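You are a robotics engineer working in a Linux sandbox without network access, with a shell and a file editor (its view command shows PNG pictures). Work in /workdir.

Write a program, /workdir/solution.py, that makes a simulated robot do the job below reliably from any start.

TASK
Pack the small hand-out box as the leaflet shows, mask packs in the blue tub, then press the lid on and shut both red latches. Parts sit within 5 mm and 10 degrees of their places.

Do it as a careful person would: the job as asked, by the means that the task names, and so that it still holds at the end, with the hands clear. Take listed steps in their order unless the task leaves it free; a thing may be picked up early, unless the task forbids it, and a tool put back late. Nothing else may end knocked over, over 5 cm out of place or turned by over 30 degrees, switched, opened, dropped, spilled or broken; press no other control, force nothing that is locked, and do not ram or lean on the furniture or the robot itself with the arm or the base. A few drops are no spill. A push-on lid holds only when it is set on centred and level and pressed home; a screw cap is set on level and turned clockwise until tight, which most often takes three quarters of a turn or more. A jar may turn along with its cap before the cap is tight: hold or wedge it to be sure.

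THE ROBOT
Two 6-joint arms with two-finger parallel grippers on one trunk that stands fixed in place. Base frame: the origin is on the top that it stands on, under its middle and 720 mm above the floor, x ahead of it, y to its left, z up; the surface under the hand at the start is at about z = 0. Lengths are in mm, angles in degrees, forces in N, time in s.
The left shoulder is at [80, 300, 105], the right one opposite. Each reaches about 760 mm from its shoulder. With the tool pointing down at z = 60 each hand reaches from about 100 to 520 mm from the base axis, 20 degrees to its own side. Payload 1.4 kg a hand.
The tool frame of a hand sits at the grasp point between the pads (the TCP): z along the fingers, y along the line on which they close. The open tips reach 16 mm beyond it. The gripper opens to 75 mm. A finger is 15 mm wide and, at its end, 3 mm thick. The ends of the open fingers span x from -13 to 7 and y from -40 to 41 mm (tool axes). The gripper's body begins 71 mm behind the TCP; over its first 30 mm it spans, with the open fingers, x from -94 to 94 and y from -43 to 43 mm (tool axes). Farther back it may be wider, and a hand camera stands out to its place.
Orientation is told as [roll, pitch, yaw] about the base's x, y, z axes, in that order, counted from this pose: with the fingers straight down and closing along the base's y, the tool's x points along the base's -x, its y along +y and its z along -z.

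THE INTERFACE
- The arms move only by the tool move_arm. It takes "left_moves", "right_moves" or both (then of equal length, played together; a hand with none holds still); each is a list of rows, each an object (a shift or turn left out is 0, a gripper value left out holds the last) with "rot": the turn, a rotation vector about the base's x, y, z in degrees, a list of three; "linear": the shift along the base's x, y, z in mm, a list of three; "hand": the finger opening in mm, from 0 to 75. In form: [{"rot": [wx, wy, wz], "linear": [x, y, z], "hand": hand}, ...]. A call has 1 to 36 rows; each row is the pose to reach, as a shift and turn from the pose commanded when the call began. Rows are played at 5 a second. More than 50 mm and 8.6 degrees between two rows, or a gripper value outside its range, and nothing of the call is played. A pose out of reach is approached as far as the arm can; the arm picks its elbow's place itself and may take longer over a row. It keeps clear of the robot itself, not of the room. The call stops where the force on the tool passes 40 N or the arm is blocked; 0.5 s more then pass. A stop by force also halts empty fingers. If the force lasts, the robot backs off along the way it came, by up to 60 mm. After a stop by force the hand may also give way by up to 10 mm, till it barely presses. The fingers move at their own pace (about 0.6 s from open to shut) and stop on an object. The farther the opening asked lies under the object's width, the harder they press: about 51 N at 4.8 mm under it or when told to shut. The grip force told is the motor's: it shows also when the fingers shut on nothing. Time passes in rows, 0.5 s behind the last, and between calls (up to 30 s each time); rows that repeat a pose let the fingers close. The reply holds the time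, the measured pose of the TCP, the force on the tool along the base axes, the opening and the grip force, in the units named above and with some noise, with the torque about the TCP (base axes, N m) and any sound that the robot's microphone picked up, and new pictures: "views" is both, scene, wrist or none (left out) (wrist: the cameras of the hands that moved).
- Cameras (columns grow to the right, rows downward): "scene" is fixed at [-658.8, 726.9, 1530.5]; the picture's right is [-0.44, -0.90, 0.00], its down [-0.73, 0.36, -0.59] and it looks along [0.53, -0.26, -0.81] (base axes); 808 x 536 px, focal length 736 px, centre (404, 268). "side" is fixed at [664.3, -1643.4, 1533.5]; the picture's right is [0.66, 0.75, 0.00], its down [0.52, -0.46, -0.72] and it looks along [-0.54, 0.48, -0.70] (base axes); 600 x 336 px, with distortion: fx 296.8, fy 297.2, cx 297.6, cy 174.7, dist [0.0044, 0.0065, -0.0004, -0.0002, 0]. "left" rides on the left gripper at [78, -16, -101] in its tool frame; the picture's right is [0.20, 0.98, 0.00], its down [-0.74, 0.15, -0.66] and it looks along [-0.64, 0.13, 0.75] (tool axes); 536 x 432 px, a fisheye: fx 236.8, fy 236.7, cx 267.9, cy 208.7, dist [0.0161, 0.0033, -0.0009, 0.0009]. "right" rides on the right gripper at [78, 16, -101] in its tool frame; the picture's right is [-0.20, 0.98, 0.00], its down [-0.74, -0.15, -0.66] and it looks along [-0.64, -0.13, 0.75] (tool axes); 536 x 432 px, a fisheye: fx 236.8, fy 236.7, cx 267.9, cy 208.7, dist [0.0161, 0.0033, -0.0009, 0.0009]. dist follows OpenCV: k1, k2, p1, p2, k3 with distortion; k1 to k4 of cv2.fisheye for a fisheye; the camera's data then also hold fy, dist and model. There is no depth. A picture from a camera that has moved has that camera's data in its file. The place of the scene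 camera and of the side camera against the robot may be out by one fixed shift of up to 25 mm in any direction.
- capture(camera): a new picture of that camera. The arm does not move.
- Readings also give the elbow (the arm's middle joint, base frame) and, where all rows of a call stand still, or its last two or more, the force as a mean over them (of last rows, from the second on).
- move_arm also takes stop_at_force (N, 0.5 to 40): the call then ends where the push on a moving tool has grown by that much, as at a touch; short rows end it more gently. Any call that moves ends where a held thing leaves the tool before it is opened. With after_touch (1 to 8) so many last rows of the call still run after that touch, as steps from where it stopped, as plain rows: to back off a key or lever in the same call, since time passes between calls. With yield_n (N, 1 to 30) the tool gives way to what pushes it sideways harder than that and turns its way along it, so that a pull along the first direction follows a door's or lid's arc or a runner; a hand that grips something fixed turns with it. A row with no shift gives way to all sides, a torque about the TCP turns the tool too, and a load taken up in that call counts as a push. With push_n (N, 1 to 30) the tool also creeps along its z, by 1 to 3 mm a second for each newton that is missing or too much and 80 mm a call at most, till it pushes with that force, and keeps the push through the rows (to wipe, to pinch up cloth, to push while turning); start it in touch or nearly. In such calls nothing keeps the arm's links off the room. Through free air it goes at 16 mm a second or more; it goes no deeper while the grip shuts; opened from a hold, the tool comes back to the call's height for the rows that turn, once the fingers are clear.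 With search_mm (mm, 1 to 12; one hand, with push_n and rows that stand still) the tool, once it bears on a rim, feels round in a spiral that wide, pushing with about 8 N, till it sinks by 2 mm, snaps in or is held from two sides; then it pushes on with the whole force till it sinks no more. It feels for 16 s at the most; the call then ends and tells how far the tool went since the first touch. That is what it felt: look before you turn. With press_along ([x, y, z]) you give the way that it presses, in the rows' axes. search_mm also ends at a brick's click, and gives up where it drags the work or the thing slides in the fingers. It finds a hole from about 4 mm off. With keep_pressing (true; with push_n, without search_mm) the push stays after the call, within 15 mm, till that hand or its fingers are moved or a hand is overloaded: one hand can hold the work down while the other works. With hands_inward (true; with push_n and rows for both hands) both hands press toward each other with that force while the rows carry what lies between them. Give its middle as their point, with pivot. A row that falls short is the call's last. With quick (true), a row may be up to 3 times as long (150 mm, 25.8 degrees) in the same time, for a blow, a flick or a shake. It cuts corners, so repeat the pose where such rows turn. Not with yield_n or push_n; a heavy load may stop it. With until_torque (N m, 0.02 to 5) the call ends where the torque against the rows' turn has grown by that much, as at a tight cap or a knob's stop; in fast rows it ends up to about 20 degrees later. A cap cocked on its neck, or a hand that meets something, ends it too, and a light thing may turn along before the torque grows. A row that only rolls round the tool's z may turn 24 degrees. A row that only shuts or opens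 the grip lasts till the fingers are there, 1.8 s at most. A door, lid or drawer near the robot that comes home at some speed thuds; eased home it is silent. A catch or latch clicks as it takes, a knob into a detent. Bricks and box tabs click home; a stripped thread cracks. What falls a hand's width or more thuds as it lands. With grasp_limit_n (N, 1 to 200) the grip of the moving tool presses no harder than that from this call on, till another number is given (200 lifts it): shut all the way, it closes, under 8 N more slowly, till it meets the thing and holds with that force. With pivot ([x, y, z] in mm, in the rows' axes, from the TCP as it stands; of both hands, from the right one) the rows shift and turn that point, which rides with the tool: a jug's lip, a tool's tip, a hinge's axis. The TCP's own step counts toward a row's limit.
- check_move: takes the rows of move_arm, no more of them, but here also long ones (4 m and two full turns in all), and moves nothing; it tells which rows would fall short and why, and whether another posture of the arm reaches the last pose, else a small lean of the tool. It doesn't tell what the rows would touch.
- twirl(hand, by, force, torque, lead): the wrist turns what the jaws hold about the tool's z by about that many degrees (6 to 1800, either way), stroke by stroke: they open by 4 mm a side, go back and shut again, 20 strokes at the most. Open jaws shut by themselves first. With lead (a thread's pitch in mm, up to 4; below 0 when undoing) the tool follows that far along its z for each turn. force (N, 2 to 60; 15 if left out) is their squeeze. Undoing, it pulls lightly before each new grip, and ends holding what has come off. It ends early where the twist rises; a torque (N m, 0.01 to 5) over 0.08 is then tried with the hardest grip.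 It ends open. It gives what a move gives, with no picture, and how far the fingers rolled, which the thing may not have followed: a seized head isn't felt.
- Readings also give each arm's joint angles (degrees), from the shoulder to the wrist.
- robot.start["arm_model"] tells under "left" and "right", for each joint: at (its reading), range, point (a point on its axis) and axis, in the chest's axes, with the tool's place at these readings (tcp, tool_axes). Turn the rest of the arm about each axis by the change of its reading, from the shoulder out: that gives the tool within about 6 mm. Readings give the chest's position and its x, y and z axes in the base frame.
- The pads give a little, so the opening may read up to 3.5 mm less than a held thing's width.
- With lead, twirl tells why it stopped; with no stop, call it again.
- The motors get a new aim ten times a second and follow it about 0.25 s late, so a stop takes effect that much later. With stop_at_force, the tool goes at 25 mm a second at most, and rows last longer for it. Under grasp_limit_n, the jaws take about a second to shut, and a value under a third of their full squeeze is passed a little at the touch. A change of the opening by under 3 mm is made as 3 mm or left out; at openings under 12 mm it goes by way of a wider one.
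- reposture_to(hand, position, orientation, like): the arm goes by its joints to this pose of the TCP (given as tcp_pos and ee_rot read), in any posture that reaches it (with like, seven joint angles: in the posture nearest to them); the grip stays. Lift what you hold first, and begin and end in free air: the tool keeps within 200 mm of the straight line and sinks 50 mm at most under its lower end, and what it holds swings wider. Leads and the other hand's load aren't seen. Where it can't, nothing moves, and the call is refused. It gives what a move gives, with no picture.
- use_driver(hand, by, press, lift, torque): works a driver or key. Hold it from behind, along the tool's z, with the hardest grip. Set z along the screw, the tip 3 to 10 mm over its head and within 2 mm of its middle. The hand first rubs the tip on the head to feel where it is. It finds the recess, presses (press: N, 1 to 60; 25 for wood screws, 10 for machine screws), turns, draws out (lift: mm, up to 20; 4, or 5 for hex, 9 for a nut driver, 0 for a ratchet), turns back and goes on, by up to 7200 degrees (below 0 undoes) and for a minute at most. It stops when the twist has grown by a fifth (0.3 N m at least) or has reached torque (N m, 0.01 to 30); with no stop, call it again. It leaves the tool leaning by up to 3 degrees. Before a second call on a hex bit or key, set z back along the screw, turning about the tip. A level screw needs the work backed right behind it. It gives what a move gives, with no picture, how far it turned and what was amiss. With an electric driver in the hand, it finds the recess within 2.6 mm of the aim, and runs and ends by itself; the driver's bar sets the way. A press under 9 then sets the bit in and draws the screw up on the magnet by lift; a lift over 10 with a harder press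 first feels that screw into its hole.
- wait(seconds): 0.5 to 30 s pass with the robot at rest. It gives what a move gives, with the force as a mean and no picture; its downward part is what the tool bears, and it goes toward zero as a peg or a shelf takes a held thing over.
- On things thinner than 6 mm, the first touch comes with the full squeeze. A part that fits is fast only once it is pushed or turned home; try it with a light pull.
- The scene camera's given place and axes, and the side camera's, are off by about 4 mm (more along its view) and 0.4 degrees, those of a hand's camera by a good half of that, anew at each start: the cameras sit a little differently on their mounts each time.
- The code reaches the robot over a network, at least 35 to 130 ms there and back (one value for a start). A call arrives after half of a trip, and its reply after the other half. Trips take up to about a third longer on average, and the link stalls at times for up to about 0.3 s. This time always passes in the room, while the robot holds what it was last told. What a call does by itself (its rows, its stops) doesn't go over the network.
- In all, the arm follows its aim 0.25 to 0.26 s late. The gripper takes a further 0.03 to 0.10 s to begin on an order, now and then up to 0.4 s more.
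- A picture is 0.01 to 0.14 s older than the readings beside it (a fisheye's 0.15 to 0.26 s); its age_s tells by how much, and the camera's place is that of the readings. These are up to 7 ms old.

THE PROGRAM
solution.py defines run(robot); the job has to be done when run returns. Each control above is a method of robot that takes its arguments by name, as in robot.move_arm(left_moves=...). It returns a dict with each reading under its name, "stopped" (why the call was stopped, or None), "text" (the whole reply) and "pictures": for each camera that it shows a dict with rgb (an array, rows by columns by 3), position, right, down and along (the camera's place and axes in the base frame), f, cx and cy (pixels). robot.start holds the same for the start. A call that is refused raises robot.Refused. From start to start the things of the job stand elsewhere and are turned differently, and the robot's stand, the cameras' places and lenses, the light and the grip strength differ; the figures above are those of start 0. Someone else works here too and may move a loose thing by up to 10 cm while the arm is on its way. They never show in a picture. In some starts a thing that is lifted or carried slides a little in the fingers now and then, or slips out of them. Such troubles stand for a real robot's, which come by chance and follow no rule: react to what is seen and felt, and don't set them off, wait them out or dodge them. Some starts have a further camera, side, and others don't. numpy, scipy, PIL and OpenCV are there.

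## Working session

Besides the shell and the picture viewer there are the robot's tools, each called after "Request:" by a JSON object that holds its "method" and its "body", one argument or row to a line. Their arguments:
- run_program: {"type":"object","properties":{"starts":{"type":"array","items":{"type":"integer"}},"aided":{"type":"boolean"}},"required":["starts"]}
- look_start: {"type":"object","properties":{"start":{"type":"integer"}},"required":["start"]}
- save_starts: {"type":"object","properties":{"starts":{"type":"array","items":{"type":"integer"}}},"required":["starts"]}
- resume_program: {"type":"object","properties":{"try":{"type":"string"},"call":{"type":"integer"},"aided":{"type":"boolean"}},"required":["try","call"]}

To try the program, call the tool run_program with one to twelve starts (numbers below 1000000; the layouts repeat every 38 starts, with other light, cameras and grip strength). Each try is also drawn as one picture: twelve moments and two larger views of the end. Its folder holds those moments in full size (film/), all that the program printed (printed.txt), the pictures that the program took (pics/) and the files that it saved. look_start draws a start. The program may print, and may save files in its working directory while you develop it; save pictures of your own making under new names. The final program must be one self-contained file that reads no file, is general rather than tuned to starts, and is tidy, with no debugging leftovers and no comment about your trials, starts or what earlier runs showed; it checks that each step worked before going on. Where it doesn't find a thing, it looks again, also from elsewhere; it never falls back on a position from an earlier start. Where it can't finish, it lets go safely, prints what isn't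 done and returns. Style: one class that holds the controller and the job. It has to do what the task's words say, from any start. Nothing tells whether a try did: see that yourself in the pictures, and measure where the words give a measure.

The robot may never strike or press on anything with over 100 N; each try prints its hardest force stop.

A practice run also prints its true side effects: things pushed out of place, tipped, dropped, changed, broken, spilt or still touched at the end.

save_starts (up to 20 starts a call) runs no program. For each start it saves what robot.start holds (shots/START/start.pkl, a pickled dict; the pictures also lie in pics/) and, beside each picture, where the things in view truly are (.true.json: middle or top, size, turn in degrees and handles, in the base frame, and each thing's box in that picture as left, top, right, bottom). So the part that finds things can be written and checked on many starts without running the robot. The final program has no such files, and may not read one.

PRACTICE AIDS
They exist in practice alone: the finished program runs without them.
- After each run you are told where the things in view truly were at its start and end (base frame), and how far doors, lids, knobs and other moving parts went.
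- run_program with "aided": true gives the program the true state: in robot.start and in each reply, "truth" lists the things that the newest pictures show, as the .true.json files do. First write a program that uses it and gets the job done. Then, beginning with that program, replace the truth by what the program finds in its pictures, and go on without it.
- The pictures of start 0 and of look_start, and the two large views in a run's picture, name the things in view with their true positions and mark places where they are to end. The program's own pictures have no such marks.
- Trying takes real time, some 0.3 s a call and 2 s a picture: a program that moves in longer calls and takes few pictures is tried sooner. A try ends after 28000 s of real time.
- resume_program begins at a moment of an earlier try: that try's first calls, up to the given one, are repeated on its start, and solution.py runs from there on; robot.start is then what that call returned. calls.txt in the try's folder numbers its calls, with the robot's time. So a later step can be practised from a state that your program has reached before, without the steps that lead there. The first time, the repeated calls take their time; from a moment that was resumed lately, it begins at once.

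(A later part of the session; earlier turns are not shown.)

```bash
cd /workdir/dev; cat core.py
```

```text
import re
from collections import Counter

import cv2
import numpy as np
from scipy.spatial import ConvexHull
from scipy.spatial.transform import Rotation

# ---------------------------------------------------------------- poses (mm, degrees)

DOWN = np.diag([-1.0, 1.0, -1.0])
UP = np.array([0.0, 0.0, 1.0])


def rx(a):
    c, s = np.cos(np.radians(a)), np.sin(np.radians(a))
    return np.array([[1, 0, 0], [0, c, -s], [0, s, c]])


def ry(a):
    c, s = np.cos(np.radians(a)), np.sin(np.radians(a))
    return np.array([[c, 0, s], [0, 1, 0], [-s, 0, c]])


def rz(a):
    c, s = np.cos(np.radians(a)), np.sin(np.radians(a))
    return np.array([[c, -s, 0], [s, c, 0], [0, 0, 1]])


def rotv(v):
    return cv2.Rodrigues(np.radians(np.asarray(v, float)))[0]


def vec(R):
    return np.degrees(Rotation.from_matrix(R).as_rotvec())


def pose(p=(0, 0, 0), R=None):
    T = np.eye(4)
    T[:3, 3] = p
    if R is not None:
        T[:3, :3] = R
    return T


def flat(x, y, yaw, z=0.0):
    return pose((x, y, z), rz(yaw))


def inv(T):
    return pose(-T[:3, :3].T @ T[:3, 3], T[:3, :3].T)


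def apply(T, P):
    return np.asarray(P, float) @ T[:3, :3].T + T[:3, 3]


def carried(Ts, points):
    """Where the points are at each of many poses."""
    return np.swapaxes(Ts[:, :3, :3] @ points[:, :3].T, 1, 2) + Ts[:, None, :3, 3]


def nudge(T, d):
    """T shifted by d[:3] and turned about its own origin by d[3:], along the outer axes."""
    return pose(T[:3, 3] + d[:3], rotv(d[3:]) @ T[:3, :3])


def gap(A, B):
    """The nudge that takes B to A."""
    return np.r_[A[:3, 3] - B[:3, 3], vec(A[:3, :3] @ B[:3, :3].T)]


def raised(T, dz):
    return pose(UP * dz) @ T


def heading(T):
    return np.degrees(np.arctan2(T[1, 0], T[0, 0]))


def wrap(a, period=360.0):
    return (a + period / 2) % period - period / 2


def norm(v):
    return np.linalg.norm(v, axis=-1)


def unit(v):
    return v / (norm(v)[..., None] + 1e-9)


# ---------------------------------------------------------------- the arms

SIDE = {'left': 1.0, 'right': -1.0}
LOW = np.array([-148.0, -88, 28, -88, 2, -118])
HIGH = np.array([173.0, 118, 175, 88, 178, 118])
UPPER, FORE, WRIST, HAND, CRANK = 264.0, (245.0, 60.0), 74.0, 166.3, 44.0


def shoulder(hand):
    return np.array([60.0, 300 * SIDE[hand], 105.0])


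def chain(hand, q):
    """Joint points, joint axes and the tool's pose at the joint angles q."""
    s = SIDE[hand]
    R1 = rz(-s * q[0])
    R2, R3, R4 = R1 @ ry(q[1]), R1 @ ry(q[1] + q[2] - 90), R1 @ ry(q[1] + q[2] + q[3] - 180)
    R5 = R4 @ rx(s * (q[4] - 90))
    R = R5 @ rz(s * q[5]) @ DOWN
    p1 = shoulder(hand)
    p2 = p1 + R1[:, 0] * 20
    p3 = p2 + R2[:, 2] * UPPER
    p4 = p3 + R3[:, 0] * FORE[0] + R3[:, 2] * FORE[1]
    p5 = p4 - R4[:, 2] * WRIST
    axes = [-s * UP, R1[:, 1], R1[:, 1], R1[:, 1], s * R4[:, 0], s * R5[:, 2]]
    return np.array([p1, p2, p3, p4, p5, p5]), np.array(axes), pose(p5 + R[:, 2] * HAND + R[:, 0] * CRANK, R)


def fk(hand, q):
    return chain(hand, q)[2]


def ik(hand, T):
    """Joint angles for one or many tool poses, elbow up. Beyond the arm's length the elbow comes out straight."""
    s, R = SIDE[hand], T[..., :3, :3]
    x, y, z = np.moveaxis(T[..., :3, 3] - R[..., 2] * HAND - R[..., 0] * CRANK - shoulder(hand), -1, 0)
    yaw, M = np.arctan2(y, x), R * np.diag(DOWN)
    ahead = np.cos(yaw) * M[..., 0, 2] + np.sin(yaw) * M[..., 1, 2]
    across = np.cos(yaw)[..., None] * M[..., 1, :] - np.sin(yaw)[..., None] * M[..., 0, :]
    pitch = np.arctan2(ahead, M[..., 2, 2])
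    r, z = np.hypot(x, y) - 20 + WRIST * np.sin(pitch), z + WRIST * np.cos(pitch)
    d, f = np.hypot(r, z), np.hypot(*FORE)
    lean = np.arctan2(r, z) - np.arccos(np.clip((UPPER ** 2 + d * d - f * f) / (2 * UPPER * d), -1, 1))
    fore = np.arctan2(FORE[1], FORE[0]) - np.arctan2(z - UPPER * np.cos(lean), r - UPPER * np.sin(lean))
    roll, turn = np.arcsin(np.clip(-across[..., 2], -1, 1)), np.arctan2(across[..., 0], across[..., 1])
    return np.degrees(np.stack([-s * yaw, lean, fore - lean, pitch - fore, s * roll, s * turn], -1)) + (0, 0, 90, 90, 90, 0)


def margin(q):
    """Degrees left to the nearest end of a joint's range."""
    return np.minimum(q - LOW, HIGH - q).min(-1)


def polar(hand, out, r, z, pitch=0.0, turn=0.0):
    """A tool pose told from an arm's foot: bearing and turn count outward, pitch counts inward."""
    s = SIDE[hand]
    R = rz(s * out)
    return pose(shoulder(hand) * (1, 1, 0) + R[:, 0] * r + UP * z, R @ ry(pitch) @ rz(s * turn) @ DOWN)


def read_pose(reply, hand):
    R = Rotation.from_euler('xyz', reply[hand + '_ee_rot'], degrees=True).as_matrix()
    return pose(reply[hand + '_tcp_pos'], R @ DOWN)


def other(hand):
    return 'left' if hand == 'right' else 'right'
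```

```bash
cd /workdir/dev; cat plan.py
```

```text
from find import *

# ---------------------------------------------------------------- planning

# How far each kind goes straight down into its place.
ENTRY = {'tub': 50.0, 'mask': 46.0, 'wipes': 30.0, 'bottle': 30.0, 'lid': 14.0}
# The gap at each pad on the way to a thing and after letting it go.
OPEN, RELEASE = 7.0, 3.0
TIP = 16.5
# How far hand and load keep above all else on their way over the table.
HEADROOM = 16.0
# How far the hand may lean across its closing line when it takes a thing; the thing then tips to meet the pads.
LEANS = {'tub': (0, 12, 22, 32, 42), 'mask': (0, -12, 12, -22, 22, -32, 32), 'bottle': (0,), 'lid': (0, -10, 10)}
LEANS['wipes'] = LEANS['mask']
DRAG_LEANS = (0, -12, 12, -24, 24, -34, 34, -44, 44)
# The camera mast and the arms' feet.
FIXTURES = [slab(-51, 51, -51, 51, 0, 57), slab(-35, 35, -35, 35, 0, 96), slab(-90, 19, -19, 19, 0, 700)] + [
    b + (60, y, 0) for y in (-300, 300) for b in (slab(-40, 40, -105, 105, 0, 22), slab(-55, 55, -55, 55, 0, 140))]

# The room that the turning shoulders take, and the layer over the table in which things stand.
SHOULDERS = [slab(-75, 75, -75, 75, 0, 400) + (60, y, 0) for y in (-300, 300)], np.eye(4)
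LAYER = [slab(-900, 1100, -1200, 1200, 0, 85)], np.eye(4)


class Grip:
    """A way to take a thing: the tool's pose G in the thing's frame, and the thickness between the pads. The hand comes
    from the thing's top, turned by R and then tilted about its closing line. The fingertips pass the point at by depth.
    A bar, which has no wall below it, is taken less deep when the hand leans."""

    def __init__(self, at, R, tilt, thickness, cost, depth, flip=0, bar=False):
        self.at, self.across, self.up, self.by_top = np.array(at, float), R[:, 1], R[:, 2], R[2, 2] > 0.9
        self.G = pose(at, R @ rz(flip) @ ry(tilt) @ DOWN) @ pose((0, 0, depth - TIP))
        self.thickness, self.cost, self.depth, self.bar = thickness, cost + (tilt / 30) ** 2, depth, bar

    def leaned(self, lean):
        leaning = rotv(lean * np.cross(self.up, self.across))
        return pose(self.at, leaning) @ pose(-self.at) @ self.G @ pose((0, 0, -self.bar * min(abs(lean) / 4, 5)))

    def opening(self, lean, room=OPEN):
        if self.bar:
            return self.thickness + 2 * room
        return min((self.thickness + 2 * room + 2 * self.depth * abs(np.sin(np.radians(lean)))) / np.cos(np.radians(lean)), 75)


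TILTS = np.arange(-42, 43, 7)
PACKS = {'mask': 18, 'wipes': 21}
GRIPS = {
    'bottle': [Grip((0, 0, 58), rz(0), t, 17.5, 0, 9.5) for t in TILTS],
    'lid': [Grip((x, 0, 31), rz(0), t, 18, abs(x) / 15, 13.5, bar=True) for t in TILTS for x in (0, -15, 15, -30, 30)],
    'tub': [Grip((54, y, 37), rz(-90), t, 3, abs(y) / 40, 10.5, f) for t in TILTS[1:-1] for f in (0, 180) for y in np.arange(-72, 73, 18)]
           + [Grip((x, 93, 37), rz(0), t, 3, 1 + abs(x) / 40, 10.5, f) for t in TILTS[1:-1] for f in (0, 180) for x in (0, -25, 25)],
    **{kind: [Grip((x, 0, 47), rz(0), t, thickness, (x / 25) ** 2, 11.5) for t in TILTS for x in (0, -17, 17, -32, 32)]
       for kind, thickness in PACKS.items()},
}
# Ways to pick up what has fallen over, in sets of one thickness: a pack from its face, or from its bottom or end.
HOLDS = {
    'bottle': [[Grip((0, 0, 19), ry(90), t, 26, 0, 6, f) for t in TILTS[::2] for f in (0, 180)]],
    **{kind: [[Grip((x, 0, 28), rx(-90), t, 56, 1 - abs(x) / 30, 4.5, f) for t in TILTS[::2] for f in (0, 180) for x in (-28, -12, 12, 28)],
              [Grip(at, R, t, thickness, 0, 11.5, f) for t in TILTS[::2] for f in (0, 180)
               for at, R in (((-15, 0, 9), rx(180)), ((15, 0, 9), rx(180)), ((37, 0, 22), ry(90)))]] for kind, thickness in PACKS.items()},
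}


def turns(kind):
    """The turns that leave a thing looking the same."""
    return np.array([flat(0, 0, a) for a in range(0, 360, 15 if kind == 'bottle' else 180)])


def slanted(place, end, angle, shift):
    """A pack's pose near its place, with one end (1 or -1) dipped by an angle and that end's lower corner shifted outward."""
    return place @ pose((end * (50 + shift), 0, 0), ry(end * angle)) @ pose((-end * 50, 0, 0))


def hand_points(width):
    """Points on the hand, each with the room that it wants."""
    along, back, thick = np.array(FINGER).T
    points = []
    for z in (16.5, 10, 4, -2, -9, -16, -23, -30, -38, -46, -54, -70):
        b, t = np.interp(-z, -along, back), np.interp(-z, -along, thick)
        points += [(x, s * (width / 2 + y), z, max(0, -z / 14 - 1)) for x in np.linspace(7, b, 2 + int((7 - b) / 14))
                   for s in (1, -1) for y in ((0, t) if x in (7, b) else (t,))]
    points += [(x, y, -78, 8) for x in (-90, -65, -40, -15, 5) for y in (-40, 0, 40)]
    points += [(80, y, -103, 22) for y in (-14, 14)] + [(35, 0, -108, 20)] + [(-44, 0, z, 48) for z in (-120, -165)]
    return np.array(points, float)


def thing_points(thing, T):
    """Points round the bottom and the top of a thing at T."""
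    low, high = thing.bounds
    V = corners(np.array([low, high if thing.kind != 'lid' else high * (1, 1, 0.3)]))
    parts = [spread(V, np.array([0, 2, 6, 4, 0]) + k, 14.0) for k in (0, 1)]
    P = np.vstack([V] + [V[a] + (V[b] - V[a]) * f for a, b, f in parts])
    return np.c_[apply(T, P), np.zeros(len(P))]


class Room:
    """Solids on the table as upright prisms. One that is as long as it is wide counts as round."""

    def __init__(self, placed):
        self.prisms = []
        for solids, T in [(FIXTURES, np.eye(4))] + placed:
            axis = T[:3, np.argmin(np.abs(T[2, :2]) + (0, 0.2))]
            R = rz(np.degrees(np.arctan2(axis[1], axis[0])))
            for solid in solids:
                P = apply(T, corners(solid)) @ R
                half = np.ptp(P, axis=0)[:2] / 2
                radius = half.min() if np.ptp(half) < 1 else 0
                self.prisms.append((R[:2, :2], (P.max(0) + P.min(0))[:2] / 2, half - radius, radius, P[:, 2].max()))

    def clearance(self, Ts, points, enough=12.0):
        """For each pose, the least room that the points riding on it have."""
        P = carried(Ts, points)
        low = P[..., 2] - points[:, 3]
        lowest, span = low.min(1), (norm(points[:, :3]) + points[:, 3]).max() + enough
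        out = np.minimum(lowest + 1, enough)
        for R, middle, half, radius, top in self.prisms:
            near = np.flatnonzero((lowest < top + enough) & (np.max(np.abs(Ts[:, :2, 3] @ R - middle) - half, 1) < span + radius))
            i, j = np.nonzero(low[near] < top + enough)
            if len(i):
                x, y = (np.abs(P[near[i], j, :2] @ R - middle) - half).T
                aside = np.where((x > 0) & (y > 0), np.hypot(x, y), np.maximum(x, y)) - radius - points[j, 3]
                np.minimum.at(out, near[i], np.maximum(aside, low[near[i], j] - top))
        return out


def leaflet_depth(Ts, points):
    """How deep the points come into the region where the leaflet stands."""
    P = carried(Ts, points)
    return np.max(np.minimum(P[..., 0] + points[:, 3] - 550 - 0.4 * P[..., 2], 200 - P[..., 1]), 1).clip(0)


def finger_edges(R):
    """The four long edges of the closed fingers, held as R, from their tips up."""
    return np.array([[(x, s * thick, z) for z, back, thick in FINGER for x in [(7.5, back)[k]]] for k in (0, 1) for s in (1, -1)]) @ R.T


def overhang(R):
    """How far from upright the inner side of such fingers is near the tips. The more, the better it lifts a latch."""
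    edges = finger_edges(R)
    low, high = [min(np.interp(edges[:, 0, 2].max() + z, edge[:, 2], edge[:, 0]) for edge in edges) for z in (3, 11)]
    return np.degrees(np.arctan2(high - low, 8))


def behind_latch(R, angle):
    """Where such fingers bear on a latch from outside when it stands at an angle; told from its hinge."""
    edges = finger_edges(R)
    points = np.vstack([corners(part) for part in LATCH]) @ ry(angle)
    past = np.interp(angle, (-12, 90), (9, 4))
    inner = edges[np.argsort([np.interp(edges[:, 0, 2].max() + past, edge[:, 2], edge[:, 0]) for edge in edges])[:2]]
    height = points[-2, 2] - past - inner[:, 0, 2].mean()
    out = max(np.max(points[:, 0] - np.interp(points[:, 2] - height, edge[:, 2], edge[:, 0], left=99)) for edge in edges)
    return pose((out, -np.interp(points[-2, 2] - height, inner[0, :, 2], inner[:, :, 1].mean(0)), height), R)


def before_latch(R, rise):
    """Where such fingers pass by an open latch on their way down to it."""
    return pose((9 + min(rise, 20) * np.tan(np.radians(overhang(R))), 0, rise)) @ behind_latch(R, -12)


def on_latch(R, angle):
    """Where closed fingers, held as R, stand on a latch's lip; told from its hinge."""
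    tip = corners(slab(-10, 7.5, -2.8, 2.8, TIP, TIP)) @ R.T
    lowest = np.average(tip, 0, np.exp(-tip[:, 2]))
    return pose(ry(-angle) @ (27.7, 0, 11.5) - lowest, R)


def attitudes(tilts, spins):
    """Ways to hold the hand at a latch: tilted to point inward, leaning along the hinge, and spun."""
    return [(tilt, lean, ry(tilt) @ rx(lean) @ rz(spin) @ DOWN) for tilt in tilts for lean in range(-45, 46, 15) for spin in spins]


# The ways to swing a latch up and to press it home: how awkward each is, and poses that the tool comes to.
SWINGS = [(((overhang(R) - 40) / 8) ** 2 + (lean / 40) ** 2, [before_latch(R, 0), before_latch(R, 25), behind_latch(R, 35), behind_latch(R, 85)])
          for _, lean, R in attitudes(range(18, 55, 6), range(-90, 91, 30)) if 10 < overhang(R) < 46]
PRESSES = [(((tilt - 10) / 12) ** 2 + (lean / 16) ** 2, [on_latch(R, 82)]) for tilt, lean, R in attitudes(range(-16, 25, 8), (0, 90, -90, 180))]


class Carry:
    """One trip of a thing: who takes it and how, and where it goes. Both turns are of its like turns."""

    def __init__(self, cost=np.inf, hand=None, thing=None, grip=None, lean=0, turn=None, place=None, end_turn=None, drag=False):
        self.cost, self.hand, self.thing, self.grip, self.lean = cost, hand, thing, grip, lean
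        self.turn, self.place, self.end_turn, self.drag = turn, place, end_turn, drag


def cheapest(carries):
    return min(carries, key=lambda carry: carry.cost, default=Carry())


class Planner(Finder):
    """A scene that can also work out how to carry its things."""

    def standing(self, *without):
        """What is in the hand's way. A pack in its slot gives way a little."""
        return [([b * (1, 0.75 if t.packed and t.kind in ('mask', 'wipes') else 1, 1) for b in t.solids + t.clear_solids], t.T)
                for t in self.things if not t.holder and t not in without]

    def readings(self, hand, Ts):
        return ik(hand, inv(self.foot(hand)) @ Ts) - self.errors[hand][:6]

    def eased(self, hand, T):
        """T, with the tool pitched outward as far as the wrist needs it."""
        axis = unit(np.cross(T[:3, 3] - shoulder(hand), UP))
        tries = np.tile(T, (45, 1, 1))
        tries[:, :3, :3] = Rotation.from_rotvec(np.outer(np.arange(45), axis), degrees=True).as_matrix() @ T[:3, :3]
        q = self.readings(hand, tries)
        return tries[np.argmax(np.minimum(np.minimum(HIGH[3] - q[:, 3], q[:, 2] - LOW[2]), 3))]

    def aloft(self, hand, T, points):
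        """T, raised until the points on the hand are clear of all that stands on the table."""
        top = max([75] + [t.top() for t in self.things if not t.holder])
        for _ in range(3):
            lowest = np.min(apply(T, points[:, :3])[:, 2] - points[:, 3])
            T = self.eased(hand, raised(T, max(top + HEADROOM - lowest, 0)))
        return T

    def climb(self, hand, T, points, least=0):
        """Poses from T straight up."""
        top = self.aloft(hand, raised(T, least), points)
        rises = np.linspace(0, top[2, 3] - T[2, 3], 2 + int((top[2, 3] - T[2, 3]) / 15))[1:-1]
        return [T] + [self.eased(hand, raised(T, rise)) for rise in rises] + [top]

    def faults(self, Ts, points):
        """How much too near the points come to anything at each of the poses."""
        return leaflet_depth(Ts, points) + 4 * (12 - Room(self.standing() + [SHOULDERS]).clearance(Ts, points))

    def route(self, hand, start, goal, points):
        """Tool poses from start to goal: up, across and down, drawing the hand in or out where the way asks for it."""
        up, down = self.climb(hand, start, points), self.climb(hand, goal, points)[::-1]
        a, b = ik(hand, up[-1]), ik(hand, down[0])
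        found = []
        for k, r in enumerate((None, 380, 300, 220)):
            bend = 0 if r is None else (ik(hand, polar(hand, 0, r, 170, -10)) - (a + b) / 2) * (0, 1, 1, 1, 1, 0)
            shares = np.linspace(0, 1, 3 + int(np.abs(b - a).max() / 6))[1:-1]
            way = np.array([self.aloft(hand, fk(hand, a + (b - a) * f + bend * np.sin(np.pi * f) ** 0.7), points) for f in shares])
            fault = self.faults(way, points).max()
            found.append((fault + 6 * k, way))
            if fault < 6:
                break
        return up + list(min(found, key=lambda f: f[0])[1]) + down

    def visit_costs(self, hand, Ts, room, width, straight):
        """What it costs to come down to each of the tool poses; infinite where the arm can't."""
        shape, Ts = Ts.shape[:-2], Ts.reshape(-1, 4, 4)
        q = self.readings(hand, Ts)
        slack = np.minimum(margin(q), margin(self.readings(hand, raised(Ts, straight))))
        cost, points = np.full(len(Ts), np.inf), hand_points(width)
        possible = np.flatnonzero((slack > 2.5) & (np.abs(q[:, 0]) < 112))
        for k in np.array_split(possible, 1 + len(possible) // 1000) if len(possible) else []:
            clear = room.clearance(Ts[k], points)
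            cost[k] = np.where(clear > 1.2, 6 / clear.clip(1) + 4 / (slack[k] - 1) + (np.maximum(55 - q[k, 2], 0) / 20) ** 2
                               + (q[k, 5] / 130) ** 4 + leaflet_depth(Ts[k], points) / 15, np.inf)
        return cost.reshape(shape)

    def can_visit(self, hand, load, Ts):
        """Whether the arm reaches the tool poses with the hand clear of all but its load."""
        Ts = np.array(Ts)
        clear = Room(self.standing()).clearance(Ts, hand_points(load.grip.thickness))
        return margin(self.readings(hand, Ts)).min() > 0 and clear.min() > -1

    def viewpoints(self, at):
        """A hand, and poses from which its camera sees a point from up to three sides."""
        found = []
        for hand in SIDE:
            x, y, _ = at - shoulder(hand)
            costs, views = [], []
            for lean in (-28, 0, 28):
                choices = np.array([(pitch, turn, back) for pitch in range(15, -61, -15) for turn in range(-90, 91, 45) for back in (140, 180, 230)])
                Ts = np.array([pose(at, rz(np.degrees(np.arctan2(y, x))) @ ry(pitch) @ rx(lean) @ rz(turn) @ DOWN) @ pose((-30, 0, -back))
                               for pitch, turn, back in choices])
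                cost = self.visit_costs(hand, Ts, Room([LAYER]), 0, 0) + np.sum((choices / (25, 100, 150)) ** 2, 1)
                costs.append(min(cost.min(), 20))
                views += [Ts[np.argmin(cost)]] * bool(cost.min() < 20)
            found.append((sum(costs), hand, views))
        return min(found, key=lambda f: f[0])[1:]

    def in_box(self, thing):
        box = self.kit()[0]
        return np.all(np.abs(apply(inv(box.T), thing.middle()))[:2] < box.bounds[1, :2])

    def opening(self, thing, grip, lean):
        """How wide the fingers go to take a thing; less wide in the crowded box."""
        return grip.opening(lean, RELEASE + 0.5 if self.in_box(thing) and thing.middle()[2] < 55 else OPEN)

    def options(self, hand, kind, grips, places, room, use, width, straight, lean=0):
        """For each place and grip: the cost of the best of the like turns, and that turn."""
        S = turns(kind)
        cost = np.full((len(places), len(grips), len(S)), np.inf)
        if len(use):
            Ts = np.array(places)[:, None, None] @ S[None, None] @ np.array([grips[g].leaned(lean) for g in use])[None, :, None]
            cost[:, use] = self.visit_costs(hand, Ts, room, width, straight) + (grips is not GRIPS[kind]) * 30 * Ts[..., 2, 1] ** 2
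        return cost.min(2), S[cost.argmin(2)]

    def takes(self, hand, thing, grips, leans, use=None):
        """For each of the grips: the cost of taking a thing where it is, with the best turn and lean."""
        kind, use = thing.kind, range(len(grips)) if use is None else use
        room = Room(self.standing(thing) + [(thing.solids if kind == 'tub' else thing.clear_solids, thing.T)])
        found = [self.options(hand, kind, grips, [thing.T], room, use, self.opening(thing, grips[0], lean), 25, lean) for lean in leans]
        cost = np.array([c[0] + (lean / 14) ** 2 for (c, _), lean in zip(found, leans)])
        best, tries = cost.argmin(0), thing.tries[hand]
        wary = tries * (1.5 + 2 * np.random.default_rng(tries).random(len(best)))
        return cost.min(0) + wary + [g.cost for g in grips], [found[i][1][0, g] for g, i in enumerate(best)], np.array(leans)[best]

    def puts(self, hand, thing, places, use=None, straight=None):
        grips = GRIPS[thing.kind]
        return self.options(hand, thing.kind, grips, places, Room(self.standing(thing)), range(len(grips)) if use is None else use,
                            grips[0].thickness + 2 * RELEASE, ENTRY[thing.kind] if straight is None else straight)

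    def pick_up(self, thing):
        """The cheapest way to get a thing into a hand, wherever it is to go then."""
        sets, leans = (HOLDS.get(thing.kind, []), (0, -9, 9)) if thing.fallen() else ([GRIPS[thing.kind]], LEANS[thing.kind])
        found = []
        for hand in SIDE:
            for grips in sets:
                take, starts, lean = self.takes(hand, thing, grips, leans)
                g = np.argmin(take)
                found.append(Carry(take[g], hand, thing, grips[g], lean[g], starts[g]))
        return cheapest(found)

    def handover(self, thing):
        """Where in the air the other hand can best take a held thing by its top, and how."""
        giver, taker, kind, room = thing.holder, other(thing.holder), thing.kind, Room([LAYER])
        attitudes = Rotation.from_euler('yxz', np.mgrid[-90:91:30, -90:91:30, 0:360:20].reshape(3, -1).T, degrees=True).as_matrix()
        poses = np.array([pose((x, y, 180), R) for x in (250, 320, 390) for y in (-60, 0, 60) for R in attitudes]) @ pose(-MIDDLE[kind])

        def visits(hand, tools, width):
            Ts = tools[:, None] @ np.array([np.eye(4), pose((0, 0, -80))])
            inward = (tools[:, 1, 3] - 170 * tools[:, 1, 2] - 44 * tools[:, 1, 0]) * -SIDE[hand]
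            return self.visit_costs(hand, Ts, room, width, 0).max(1) + ramp(inward, -100, 60) * 4

        cost = visits(giver, poses @ inv(thing.T), 75) + 2 * (1 - poses[:, 2, 2])
        cost += thing.tries[taker] * 2 * np.random.default_rng(thing.tries[taker]).random(len(cost))
        poses, cost = poses[np.argsort(cost)[:1500]], np.sort(cost)[:1500]
        theirs, found = hand_points(min(thing.grip.thickness + 14, 75)), []
        for grip in [grip for grip in GRIPS[kind] if grip.G[2, 2] < -0.9 and round(grip.G[0, 2] * 8) % 2 == 0]:
            for S in turns(kind)[::3 if kind == 'bottle' else 1]:
                mine = hand_points(grip.opening(0))
                apart = np.min(norm(apply(thing.T @ S @ grip.G, mine[:, :3])[:, None] - theirs[:, :3]) - mine[:, 3:] - theirs[:, 3])
                if apart > 10:
                    total = cost + visits(taker, poses @ S @ grip.G, 40) + grip.cost + 30 / (apart - 5)
                    found.append(Carry(total.min(), taker, None, grip, 0, S, poses[np.argmin(total)]))
        return cheapest(found)

    def direct(self, things, places):
        """The cheapest way to carry one of the things to one of the places."""
        kind, found = things[0].kind, []
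        for hand in SIDE:
            put, ends = self.puts(hand, things[0], places)
            for thing in things:
                take, starts, leans = self.takes(hand, thing, GRIPS[kind], LEANS[kind], np.flatnonzero(np.isfinite(put).any(0)))
                p, g = np.unravel_index(np.argmin(put + take), put.shape)
                found.append(Carry(put[p, g] + take[g], hand, thing, GRIPS[kind][g], leans[g], starts[g], places[p], ends[p, g]))
        return cheapest(found)

    def free(self, thing, Ts):
        """Which of the poses leave room on the table all round a thing."""
        points = thing_points(thing, np.eye(4))
        points = np.vstack([points, points * (0.5, 0.5, 1, 1)])
        others = [(t.solids + [t.bounds], raised(t.T, 150)) for t in self.things if not t.holder and t is not thing]
        return Room(others + [SHOULDERS]).clearance(raised(Ts, 20), points, 20) > 14

    def spots(self, thing):
        """Poses where a thing can be stood for a new grip: on the table and, for the tub, on the empty rack."""
        yaws = {'bottle': [0], 'tub': range(0, 180, 20), 'lid': range(0, 180, 20)}.get(thing.kind, range(0, 180, 30))
        spots = np.array([flat(x, y, a) for x in range(130, 540, 40) for y in range(-400, 600, 40) for a in yaws])
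        spots = spots[leaflet_depth(spots, thing_points(thing, np.eye(4))) == 0]
        spots = spots[self.free(thing, spots)]
        box = self.all('box')[0]
        spots = spots[np.argsort(norm(spots[:, :2, 3] - box.T[:2, 3]) + 0.3 * norm(spots[:, :2, 3] - thing.T[:2, 3]))][:600]
        spots = list(spots[np.random.default_rng(0).permutation(len(spots))[:150]])
        if thing.kind == 'tub' and not any(t.packed for t in self.things):
            spots += [box.T @ flat(14, 0, a, 28.2) for a in (70, 80, 90, 100, 110)]
        return spots

    def aside(self, hand, thing, tool):
        """A pose in which to put a carried thing down on the table near by: upright if it is held by its top."""
        held, rest = thing.T, np.eye(4)
        if not thing.grip.by_top:
            rest = laid(thing.kind, pose(R=DOWN) @ pose(-thing.middle()) @ held)
        thing.T = tool @ held
        spots = np.array([spot @ S @ rest for spot in self.spots(thing) if spot[2, 3] == 0 for S in turns(thing.kind)])
        thing.T = held
        cost = self.visit_costs(hand, spots @ inv(held), Room(self.standing()), thing.grip.opening(0), 15) + 9 * ~self.free(thing, spots)
        return spots[np.argmin(cost + norm(spots[:, :2, 3] - tool[:2, 3]) / 150)]

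    def drags(self, thing):
        """Poses to which a thing can be slid toward the arms."""
        ends = []
        for d in [(x, y, 0, 0, 0, a) for x in range(-280, -20, 50) for y in range(-150, 151, 50) for a in range(-60, 61, 20)]:
            way = np.array([nudge(thing.T, np.multiply(d, f)) for f in (0.3, 0.65, 1)])
            ends.append(way)
        ends = np.array(ends)
        return list(ends[self.free(thing, ends.reshape(-1, 4, 4)).reshape(-1, 3).all(1), 2])

    def onward(self, thing, spots, places):
        """What it would cost to carry a thing on from each of the spots."""
        kind, cost = thing.kind, 25 + norm(np.array(spots)[:, :2, 3] - places[0][:2, 3]) / 30
        for hand in SIDE:
            put = self.puts(hand, thing, places)[0].min(0) + [g.cost for g in GRIPS[kind]]
            use = [g for g in np.argsort(put)[:14] if put[g] < np.inf]
            take = self.options(hand, kind, GRIPS[kind], spots, Room(self.standing(thing)), use, GRIPS[kind][0].opening(0), 25)[0]
            cost = np.minimum(cost, (take + put).min(1))
        return cost

    def relay(self, thing, places):
        """The cheapest first trip of a way over a free spot."""
        kind, spots, found = thing.kind, self.spots(thing), []
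        onward = self.onward(thing, spots, places) if spots else None
        for hand in SIDE if spots else []:
            take, starts, leans = self.takes(hand, thing, GRIPS[kind], LEANS[kind])
            put, ends = self.puts(hand, thing, spots, [g for g in np.argsort(take)[:24] if take[g] < np.inf], 15)
            total = put + take + onward[:, None]
            p, g = np.unravel_index(np.argmin(total), total.shape)
            found.append(Carry(total[p, g], hand, thing, GRIPS[kind][g], leans[g], starts[g], spots[p], ends[p, g]))
        return cheapest(found)

    def draw_near(self, thing, places):
        """The cheapest way to draw a thing nearer over the table."""
        ends = np.array(self.drags(thing))
        if not len(ends):
            return Carry()
        return self.slide(thing, ends, self.onward(thing, ends, places) + np.array([norm(gap(T, thing.T)) for T in ends]) / 100)

    def slide(self, thing, ends, onward):
        """The cheapest way to slide a thing to one of the ends, each with its onward cost."""
        kind, found = thing.kind, []
        for hand in SIDE:
            take, starts, leans = self.takes(hand, thing, GRIPS[kind], DRAG_LEANS)
            for g in [g for g in np.argsort(take)[:6] if take[g] < np.inf]:
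                tools = ends @ starts[g] @ GRIPS[kind][g].leaned(leans[g])
                total = self.visit_costs(hand, tools, Room(self.standing(thing)), 35, 20) + onward + take[g] / 2
                p = np.argmin(total)
                found.append(Carry(total[p], hand, thing, GRIPS[kind][g], leans[g], starts[g], ends[p], starts[g], drag=True))
        return cheapest(found)

    def choose(self, things, places):
        """The next trip that brings one of the things to one of the places, or nearer to it. What has fallen over is
        only picked up, and so is a thing that stands in the way of one that can't be got at."""
        standing = sorted([t for t in things if not t.fallen()], key=lambda t: norm(t.T[:2, 3] - places[0][:2, 3]))
        best, detour = self.direct(standing, places) if standing else Carry(), Carry()
        for thing in standing if best.cost > 11 else []:
            if detour.cost > 20:
                detour = cheapest([detour, self.relay(thing, places)] + [self.draw_near(thing, places) for _ in range(thing.kind == 'lid')])
        best = detour if detour.cost + 3 < best.cost else best
        if best.cost == np.inf:
            best = cheapest([self.pick_up(thing) for thing in things if thing.fallen()])
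        if best.cost == np.inf:
            near = [t for t in self.things if t not in self.kit() + things and any(
                norm(t.middle() - thing.middle()) < norm(t.bounds[1] - MIDDLE[t.kind]) + 90 for thing in things)]
            best = cheapest([self.pick_up(thing) for thing in near])
        return best

    def latching(self, hinge):
        """What it costs to shut a latch, with the hand and its attitudes to swing the latch up and to press it home."""
        found = []
        for hand in SIDE:
            swing, press = [self.visit_costs(hand, hinge @ np.array([poses for _, poses in ways]), Room([]), 0, 12).max(1)
                            + [cost for cost, _ in ways] for ways in (SWINGS, PRESSES)]
            R, pressings = SWINGS[np.argmin(swing)][1][0][:3, :3], np.array([poses[0][:3, :3] for _, poses in PRESSES])
            press += norm(vec(R.T @ pressings)) / 150
            found.append((swing.min() + press.min(), hand, R, pressings[np.argmin(press)]))
        return min(found, key=lambda plan: plan[0])

    def slides(self, lid, moves, latches):
        """Where the closed box gets to by those of the moves that keep it as clear of the fixtures and the leaflet as it is.
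        The latches reach out so far from its middle."""
        parts = [rounded(150, 107, 14, -70, 6)] + [np.c_[np.full(8, x), np.linspace(-35, 35, 8), np.full(8, -34)] for x in (-latches, latches)]
        points = np.pad(np.vstack(parts) + (0, 0, 20), ((0, 0), (0, 1)))
        ways = np.array([[nudge(lid.T, np.multiply(move, share)) for share in np.linspace(0, 1, 7)] for move in moves])
        Ts = ways.reshape(-1, 4, 4)
        clear = (Room([]).clearance(Ts, points) - leaflet_depth(Ts, points)).reshape(len(ways), -1)
        return ways[clear.min(1) > min(clear[0, 0], 8) - 1, -1]

    def make_room(self, lid, latches):
        """The way to slide and turn the closed box, if one of the latches is hard to get at where it stands."""
        def cost(T):
            return sum(self.latching(T @ turn @ HINGE)[0] for turn in latches)

        if cost(lid.T) < 4.2 * len(latches):
            return None
        ends = self.slides(lid, [(x, y, 0, 0, 0, a) for x in (0, 25) for y in (-30, 0, 30) for a in range(-60, 61, 15)], 193)
        carry = self.slide(lid, ends, np.array([cost(T) + norm(gap(T, lid.T)) / 50 for T in ends]))
        return carry if carry.cost < cost(lid.T) else None

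    def bring_home(self, lid, home):
        """The way to slide the closed box back to where it stood."""
        moves = [gap(home, lid.T) + (x, 0, 0, 0, 0, a) for x in (0, 16) for a in (-10, 0, 10)]
        ends = self.slides(lid, [np.zeros(6)] + [np.multiply(move, share) for move in moves for share in (0.5, 1)], 178)
        return self.slide(lid, ends, np.array([norm(gap(T, home)) / 4 for T in ends]))
```

```bash
cd /workdir/dev; sed -n 1,400p job.py
```

```text
from plan import *

# ---------------------------------------------------------------- the job

ORDER = ('tub', 'mask', 'wipes', 'bottle', 'lid')
# Where each kind belongs: what takes it, and its places there.
PLACES = {'tub': ('box', [flat(-79, 0, 0, 4)]), 'mask': ('tub', [flat(0, y, 0, 3) for y in SLOTS]),
          'wipes': ('box', [flat(33.3, y, 0, 4) for y in SLOTS]), 'bottle': ('box', [flat(103.2, y, 0, 4) for y in SLOTS]),
          'lid': ('box', [flat(0, 0, 0, SEAT)])}
SQUEEZE = {'tub': 25, 'mask': 20, 'wipes': 32, 'bottle': 25, 'lid': 50}
# Where a thing that has caught on an edge is aimed in the next tries.
DODGES = [(0, 0, 0), (0, 0, 0), (2, 2, 0), (-2, -2, 0)]
# The joints' stiffness in N m per radian.
STIFFNESS = np.array([200, 300, 300, 10, 12, 7])
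# Poses to look over the table from, as polar() takes them.
VIEWS = [(-15, 330, 300, -28, 100), (-55, 330, 300, -28, 100), (-50, 260, 165, 0, 0), (-45, 330, 300, -28, -100),
         (-10, 330, 300, -28, -100), (0, 230, 260, -25, 0)]
VIEWS = {'left': [(65, 300, 290, -27, 100), (25, 300, 290, -27, 100)] + VIEWS + [(35, 160, 160, -3, 40)],
         'right': [(5, 300, 290, -27, 100)] + VIEWS + [(10, 160, 160, -3, 40)]}
VIEWS = {hand: [polar(hand, *view) for view in views] for hand, views in VIEWS.items()}
# Where an idle hand waits: drawn in, or reaching out when the other hand works near the arms' feet.
PARK = {'left': [(50, 160, 230, -27, 0), (40, 330, 230, -27, 0)], 'right': [(28, 160, 230, -27, 0), (22, 330, 230, -27, 0)]}
# So many steps may be spent on each part of the job.
PATIENCE = 16


class Setback(Exception):
    """A step can't be taken to its end. The next one starts from what is known then."""


def paced(poses, speed):
    """The way along the poses, in steps that start and end gently."""
    steps = np.array([gap(b, a) for a, b in zip(poses, poses[1:])])
    lengths = np.maximum(norm(steps[:, :3] * (1, 1, 1.7)) / 46, norm(steps[:, 3:]) / 8) / speed + 1e-6
    run, n = np.r_[0, np.cumsum(lengths)], 1
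    while True:
        rates = np.minimum(np.minimum(np.arange(1, n + 1) / 3, np.arange(n, 0, -1) / 4), 1)
        if rates.sum() >= run[-1]:
            break
        n += 1
    ends = np.cumsum(rates) * run[-1] / rates.sum()
    return poses[:1] + [nudge(poses[k], steps[k] * (s - run[k]) / lengths[k]) for s, k in zip(ends, np.searchsorted(run[1:-1], ends))]


def stepped(poses):
    """The poses after the first, with more between them where a step is too long for one row."""
    rows = []
    for a, b in zip(poses, poses[1:]):
        d = gap(b, a)
        n = int(max(norm(d[:3]) / 48, norm(d[3:]) / 8.2)) + 1
        rows += [nudge(a, d * k / n) for k in range(1, n + 1)]
    return rows


class Packer:
    """Drives the arms and does the job."""

    def __init__(self, robot):
        self.robot, self.reply = robot, robot.start
        self.scene = Planner(robot.start)
        self.slack = {hand: np.zeros(6) for hand in SIDE}
        self.parked, self.heard, self.last_seen = {}, set(), None
        self.home, self.astray, self.unlatched = None, False, list(turns('lid'))

    def note(self, *what):  #D
        self.robot.write('%d %.0f' % (self.robot.calls, self.reply['t']), *[np.round(w, 1) if isinstance(w, (np.ndarray, float)) else w for w in what])  #D

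    # ------------------------------------------------------------ moving

    def read(self, hand):
        return read_pose(self.reply, hand)

    def tool(self, hand):
        """Where a tool really is."""
        return nudge(self.scene.true_pose(hand, ik(hand, self.read(hand))), self.slack[hand])

    def reading(self, hand, T):
        """What a tool's pose reads when it really is at T."""
        return fk(hand, np.clip(self.scene.joints_for(hand, nudge(T, -self.slack[hand])), LOW, HIGH))

    def width(self, hand):
        return self.reply[hand + '_width']

    def held(self, hand):
        return next((thing for thing in self.scene.things if thing.holder == hand and thing.grip), None)

    def bulk(self, hand):
        """Points on a hand and on its load."""
        thing, points = self.held(hand), hand_points(self.width(hand))
        return np.vstack([points, thing_points(thing, thing.T) + (0, 0, 0, 20 * thing.knocked)]) if thing else points

    def force(self, hand):
        return np.array(self.reply.get(hand + '_mean force', self.reply[hand + '_ft_force']))

    def touch(self, hand):
        """The growth of force that tells a touch: the straighter the elbow, the more of the joints' friction shows as force."""
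        return float(6.4 / max(np.sin(np.radians(ik(hand, self.read(hand))[2] - 14)), 0.4))

    def play(self, hand, poses, width=None, look=False, **stops):
        """Sends an arm along poses, given as it reads them; the first stands for where it is. Tells whether it got through."""
        base, poses = poses[0], stepped(poses + poses[-1:] * (3 if look else 0))
        self.parked.pop(hand, None)
        while poses:
            rows = np.array([gap(T, base) for T in poses[:36]])
            rows = rows[np.cumsum(norm(rows[:, 3:]) > 170) == 0]
            moves = [dict(linear=row[:3].tolist(), rot=row[3:].tolist()) for row in rows]
            if width is not None:
                moves[0]['hand'] = float(np.clip(width, 0, 75))
            base, poses = poses[len(rows) - 1], poses[len(rows):]
            self.reply = self.robot.move_arm(**{hand + '_moves': moves}, views='wrist' if look and not poses else 'none', **stops)
            self.heard.update(re.findall(r'\w+', ' '.join(re.findall('heard:.*', self.reply['text']))))
            short = self.reply['stopped'] or 'out of reach' in self.reply['text']
            if short:  #D
                self.note('stop', str(self.reply['stopped'] or [r for k, r in self.reply.items() if 'reach' in k])[:85], gap(self.read(hand), base), self.reply[hand + '_ft_force'])  #D
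            self.mind_load(hand)
            if short:
                return False
        return True

    def mind_load(self, hand):
        """Checks that the fingers still have their load. If not, it is to be looked for."""
        thing = self.held(hand)
        if thing and 'left the tool' in (self.reply['stopped'] or ''):
            self.reply = self.robot.wait(seconds=1)
        if thing and self.width(hand) < 0.45 * thing.grip.thickness:
            self.note('SLIPPED', thing.kind, self.tool(hand)[:3, 3], self.heard)  #D
            self.forget(thing, self.tool(hand))
            raise Setback(f'a {thing.kind} slipped out of the fingers')

    def go(self, hand, way, speed=1.0, width=None, look=False, wind=False):
        """Takes a tool through true poses. With wind, the wrist ends turning the way that it will turn when the hand goes down,
        so that its friction doesn't hold it back then."""
        poses, ending = [self.read(hand)] + [self.reading(hand, T) for T in way], []
        if wind:
            q = ik(hand, poses.pop())
            first, *ending = [fk(hand, q + np.eye(6)[3] * share * min(4, HIGH[3] - q[3])) for share in (1, 0.6, 0.2, 0)]
            poses.append(first)
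        return self.play(hand, paced(poses, speed) + ending, width, look)

    def travel(self, hand, goal, width=None, look=False, wind=False):
        """Goes over the things on the table to a pose."""
        for _ in range(3):
            way = self.scene.route(hand, self.tool(hand), self.scene.eased(hand, goal), self.bulk(hand))
            if self.go(hand, way[1:], 1.0, width, look, wind) or norm(gap(self.tool(hand), way[-1])) < 25:
                return
            if 'other arm' in self.reply['text'] and other(hand) in self.parked:
                self.park(other(hand), not self.parked[other(hand)])
            else:
                self.lift(hand, 30)
        raise Setback(f'the {hand} arm is hindered')

    def lift(self, hand, rise, look=False):
        """Goes straight up, at least until the hand is clear of all on the table."""
        self.go(hand, self.scene.climb(hand, self.tool(hand), self.bulk(hand), rise)[1:], look=look)

    def sink(self, hand, goal):
        """Goes down to a pose near by, for a picture from there."""
        self.glide(hand, self.scene.eased(hand, goal), 10, look=True, gently=8)

    def glide(self, hand, goal, pace=6.0, look=False, gently=None):
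        """Goes straight to a pose near by. With gently, it stops at that much more than a touch."""
        start = self.read(hand)
        d = gap(self.reading(hand, goal), start)
        n = int(max(norm(d[:3]) / pace, norm(d[3:]) / 4)) + 4
        rates = np.minimum(np.minimum(np.arange(1, n + 1), np.arange(n, 0, -1)), 4)
        shares = np.r_[0, np.cumsum(rates) / rates.sum(), 1]
        stops = {} if gently is None else dict(stop_at_force=self.touch(hand) + gently)
        return self.play(hand, [nudge(start, d * share) for share in shares], look=look, **stops)

    def line_up(self, hand, goal, height, within):
        """Creeps down from a height until the tool is right over goal(0). Joints that keep moving one way trail least."""
        for rise in height - np.arange(0, 7, 2):
            free = self.glide(hand, goal(rise), 2, gently=8)
            off = gap(self.tool(hand), goal(rise))
            self.note('   line', off)  #D
            if not free or norm(off[:2]) < within and norm(off[3:]) < within:
                break

    def wiggle(self, hand, radius):
        """Rubs round in two circles, twisting a little and bearing down lightly."""
        start = self.read(hand)
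        swell = [(a, radius * min(a / 120, 1, (720 - a) / 120)) for a in range(0, 721, 40)]
        self.play(hand, [start] + [nudge(start, np.r_[r * rz(a)[:2, 0], -4, 0, 0, r * rz(1.5 * a)[1, 0] / 4]) for a, r in swell])

    def press(self, hand, slant, rest, sound):
        """Presses down ever harder, and sideways by the share slant, until a sound is heard. rest is the force read in free air.
        The command leads by as much as the joints give, so that the fingertips stay where they are."""
        start = lead = self.read(hand)
        q = ik(hand, start)
        points, axes, tool = chain(hand, q)
        levers = np.cross(axes, apply(tool, (0, 0, TIP)) - points) / 1000
        felt = deeper = 0
        for force in (7, 11, 15, 19, 23, 27, 30, 32):
            if sound in self.heard or norm(self.force(hand)) > 33 or start[2, 3] - self.read(hand)[2, 3] > 18:
                break
            push = slant * np.clip(felt + 2, 0, force) - UP * force
            d = gap(raised(fk(hand, q + np.degrees(levers @ push / STIFFNESS)), -deeper), lead)
            if not self.play(hand, [nudge(lead, d * share) for share in (0, 0.3, 0.7, 1, 1, 1)]):
                return
            lead, felt = nudge(lead, d), (self.force(hand) - rest)[2]
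            self.note('   press', force, deeper, self.force(hand) - rest, gap(self.read(hand), start))  #D
            deeper += np.clip((force - felt) / 4, -2, 2)
        self.play(hand, paced([lead, start], 0.3))

    def fingers(self, hand, width, **limit):
        self.play(hand, [self.read(hand)] * 3, width, **limit)

    def park(self, hand, reaching=False):
        if self.parked.get(hand) != reaching:
            self.travel(hand, polar(hand, *PARK[hand][reaching]))
            self.parked[hand] = reaching

    # ------------------------------------------------------------ looking

    def shot(self, hand):
        if hand not in self.reply['pictures']:
            self.play(hand, [self.read(hand)], look=True)
        return self.scene.shot(hand, self.reply)

    def look(self, hand, *unsure):
        """Brings the estimate up to date from a hand's picture. Things that are gone from their places are forgotten."""
        shot = self.shot(hand)
        lost = self.scene.follow(shot, unsure)
        self.slack[hand] = shot.slack
        self.note('look', shot.slack, ' '.join('%s%.2f/%d' % (t.kind[:2] + '*' * bool(t.holder), *s) for t, s in shot.shares.items() if s[1] > 14 and (s[0] < 0.6 or t.holder or s[1] > 100)), 'LOST' * len(lost))  #D
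        self.robot.looked(self, shot)  #D
        for thing in lost:
            if not thing.packed and thing.kind != 'box':
                self.forget(thing, thing.T)
        if self.scene.kit()[0] in lost:
            self.astray = True
            raise Setback('the box is not where it was')
        return lost

    def forget(self, thing, T):
        self.last_seen = T[:3, 3]
        self.scene.remove(thing)

    def scan(self, hand, views):
        """Pictures from each of some poses."""
        self.park(other(hand))
        shots = []
        for view in views:
            self.travel(hand, view, 0, look=True)
            shots.append(self.shot(hand))
            if self.scene.things and not self.astray:
                self.look(hand)
        return shots

    def survey(self):
        """Finds all the things, and how the arms and cameras differ from their readings."""
        scene = self.scene
        shots = self.scan('left', VIEWS['left']) + self.scan('right', VIEWS['right'])
        box = scene.add('box', np.eye(4), (1, 1, 0.3, 0.1, 0.1, 1))
        if not scene.find_box(shots):
            scene.remove(box)
            raise Setback('the box was not found')
        for kind in COUNTS:
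            scene.find(shots, kind)
        tips = [scene.add('fingers', np.eye(4), np.full(6, 0.3)) for _ in SIDE]
        for thing, hand in zip(tips, SIDE):
            thing.holder = hand
        scene.fit(shots, scene.things, (6, 4, 3, 3))
        for thing in tips:
            scene.remove(thing)
        self.note('survey', *[(t.kind, t.T[:2, 3].round().tolist(), round(heading(t.T))) for t in scene.things])  #D

    def sweep(self, spot):
        """Takes picture after picture of the table, beginning round a spot. Yields the latest few."""
        def distance(choice):
            hand, T = choice
            ray = T[:3, :3] @ (-0.35, 0, 1)
            return norm((T[:3, 3] - ray * T[2, 3] / ray[2] - spot)[:2]) + 100 * (hand in self.parked)

        shots = []
        for hand, view in sorted([(hand, view) for hand in SIDE for view in VIEWS[hand]], key=distance):
            shots += self.scan(hand, [view])
            if len(shots) > 1:
                yield shots[-4:]

    def lacking(self):
        return [kind for kind in ORDER if len(self.all(kind)) < COUNTS[kind]]

    def search(self):
        """Looks for one of the things that are missing, first near where one was last seen, and then at it from close by."""
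        spot = (300, 0, 0) if self.last_seen is None else self.last_seen
        for shots in self.sweep(spot):
            for kind in self.lacking():
                T = self.scene.spot(shots, kind)
                self.note('spot', kind, [(round(float(f[0]), 2), round(float(f[2]), 2), round(f[3])) for f in self.scene.found], 'none' if T is None else apply(T, MIDDLE[kind]))  #D
                if T is None:
                    continue
                close = self.scan(*self.scene.viewpoints(apply(T, MIDDLE[kind])))
                close += shots * (len(close) < 3)
                T = self.scene.spot(close, kind)
                self.note('spot close', kind, len(close), [(round(float(f[0]), 2), round(float(f[2]), 2), round(f[3])) for f in self.scene.found])  #D
                if T is not None:
                    self.scene.enter(close, kind, T)
                    self.robot.found(self, close)  #D
                    return
        self.last_seen = None
        raise Setback('not found: ' + ', '.join(self.lacking()))

    def find_kit(self):
        """Looks for the box, open or closed, after it has been moved."""
        scene, was = self.scene, self.scene.kit()[0]
        for shots in self.sweep(was.T[:3, 3]):
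            if scene.find_box(shots) if was.kind == 'box' else scene.find_closed(shots):
                self.astray = False
                return
        raise Setback('the box was not found')

    # ------------------------------------------------------------ carrying

    def all(self, kind):
        return self.scene.all(kind)

    def loose(self, kind):
        return [thing for thing in self.all(kind) if not thing.packed]

    def container(self, kind):
        return self.all(PLACES[kind][0])[0]

    def vacant(self, kind):
        """The places of a kind that are to be filled next: a row grows from its first thing on."""
        places = [self.container(kind).T @ T for T in PLACES[kind][1]]
        away = [min([norm(t.T[:2, 3] - T[:2, 3]) for t in self.all(kind) if t.packed], default=34) for T in places]
        free = [(a, T) for a, T in zip(away, places) if a > 17]
        return [T for a, T in free if a < min(a for a, _ in free) + 17]

    def nearest_place(self, kind, T):
        places = self.container(kind).T @ np.array([place @ S for place in PLACES[kind][1] for S in turns(kind)])
        return min(places, key=lambda place: norm(gap(T, place)))

    def misfit(self, thing, T):
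        """How far a thing at T is from its nearest place: the shift of its middle, and the turn in degrees."""
        middle, place = pose(MIDDLE[thing.kind]), self.nearest_place(thing.kind, T)
        off = gap(T @ middle, place @ middle)
        return off[:3], norm(off[3:5] if thing.kind == 'bottle' else off[3:])

    def reach(self, carry):
        """Brings the open hand round a thing: down from above, or straight on to one that the other hand holds out.
        Tells whether it got there."""
        hand, thing, grip, scene = carry.hand, carry.thing, carry.grip, self.scene
        thing.T, held_out = thing.T @ carry.turn, self.held(other(hand))
        if not held_out:
            self.park(other(hand))

        def goal(back):
            T = thing.T @ grip.leaned(carry.lean)
            return pose(back * (-T[:3, 2] if held_out else unit(UP - T[:3, 1] * T[2, 1]))) @ T

        opening = scene.opening(thing, grip, carry.lean)
        clear = thing.top() - apply(thing.T, grip.at)[2] + grip.depth + 8
        self.travel(hand, scene.aloft(hand, goal(clear), hand_points(opening)), opening, look=True, wind=True)
        scene.doubt(thing, (4, 4, 0.1, 0.1, 0.1, 3))
        if thing in self.look(hand):
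            return False
        self.sink(hand, goal(clear + 6))
        scene.doubt(thing, (1, 1, 0.1, 0.1, 0.1, 0.5))
        if thing in self.look(hand):
            return False
        self.note('   over', gap(self.tool(hand), goal(clear + 6)))  #D
        self.line_up(hand, goal, clear, 2.2)
        for _ in range(3):
            self.glide(hand, goal(0), 5, gently=2)
            off = gap(self.tool(hand), goal(0))
            self.note('   at', off)  #D
            if norm(off[:2]) < 3 and -4.5 < off[2] < 2.5:
                return True
        self.glide(hand, goal(clear), 10)
        return False

    def take(self, carry):
        """Picks a thing up. Tells whether the hand has it."""
        hand, thing, grip = carry.hand, carry.thing, carry.grip
        if not self.reach(carry):
            return False
        self.fingers(hand, 0, grasp_limit_n=SQUEEZE[thing.kind])
        self.note('grip', self.width(hand), self.reply[hand + '_gripper_force'])  #D
        if abs(self.width(hand) - grip.thickness + 1) > 5:
            self.fingers(hand, self.scene.opening(thing, grip, carry.lean))
            self.lift(hand, 35)
            self.forget(thing, thing.T)
            return False
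        self.scene.grasp(thing, hand, self.tool(hand), grip)
        return True

    def check_load(self, hand, thing):
        """Looks at a carried thing and what lies below it. Returns the things that are gone from their places."""
        was = thing.T  #D
        slid = self.scene.slid(self.shot(hand), thing)
        if not slid:
            self.scene.loosen([thing], thing.play(), apply(thing.T, thing.grip.at))
        lost = self.look(hand)
        self.note('   in hand', gap(thing.T, was), self.width(hand), 'SLID' * slid)  #D
        return lost

    @staticmethod
    def aim(thing, frame, place):
```

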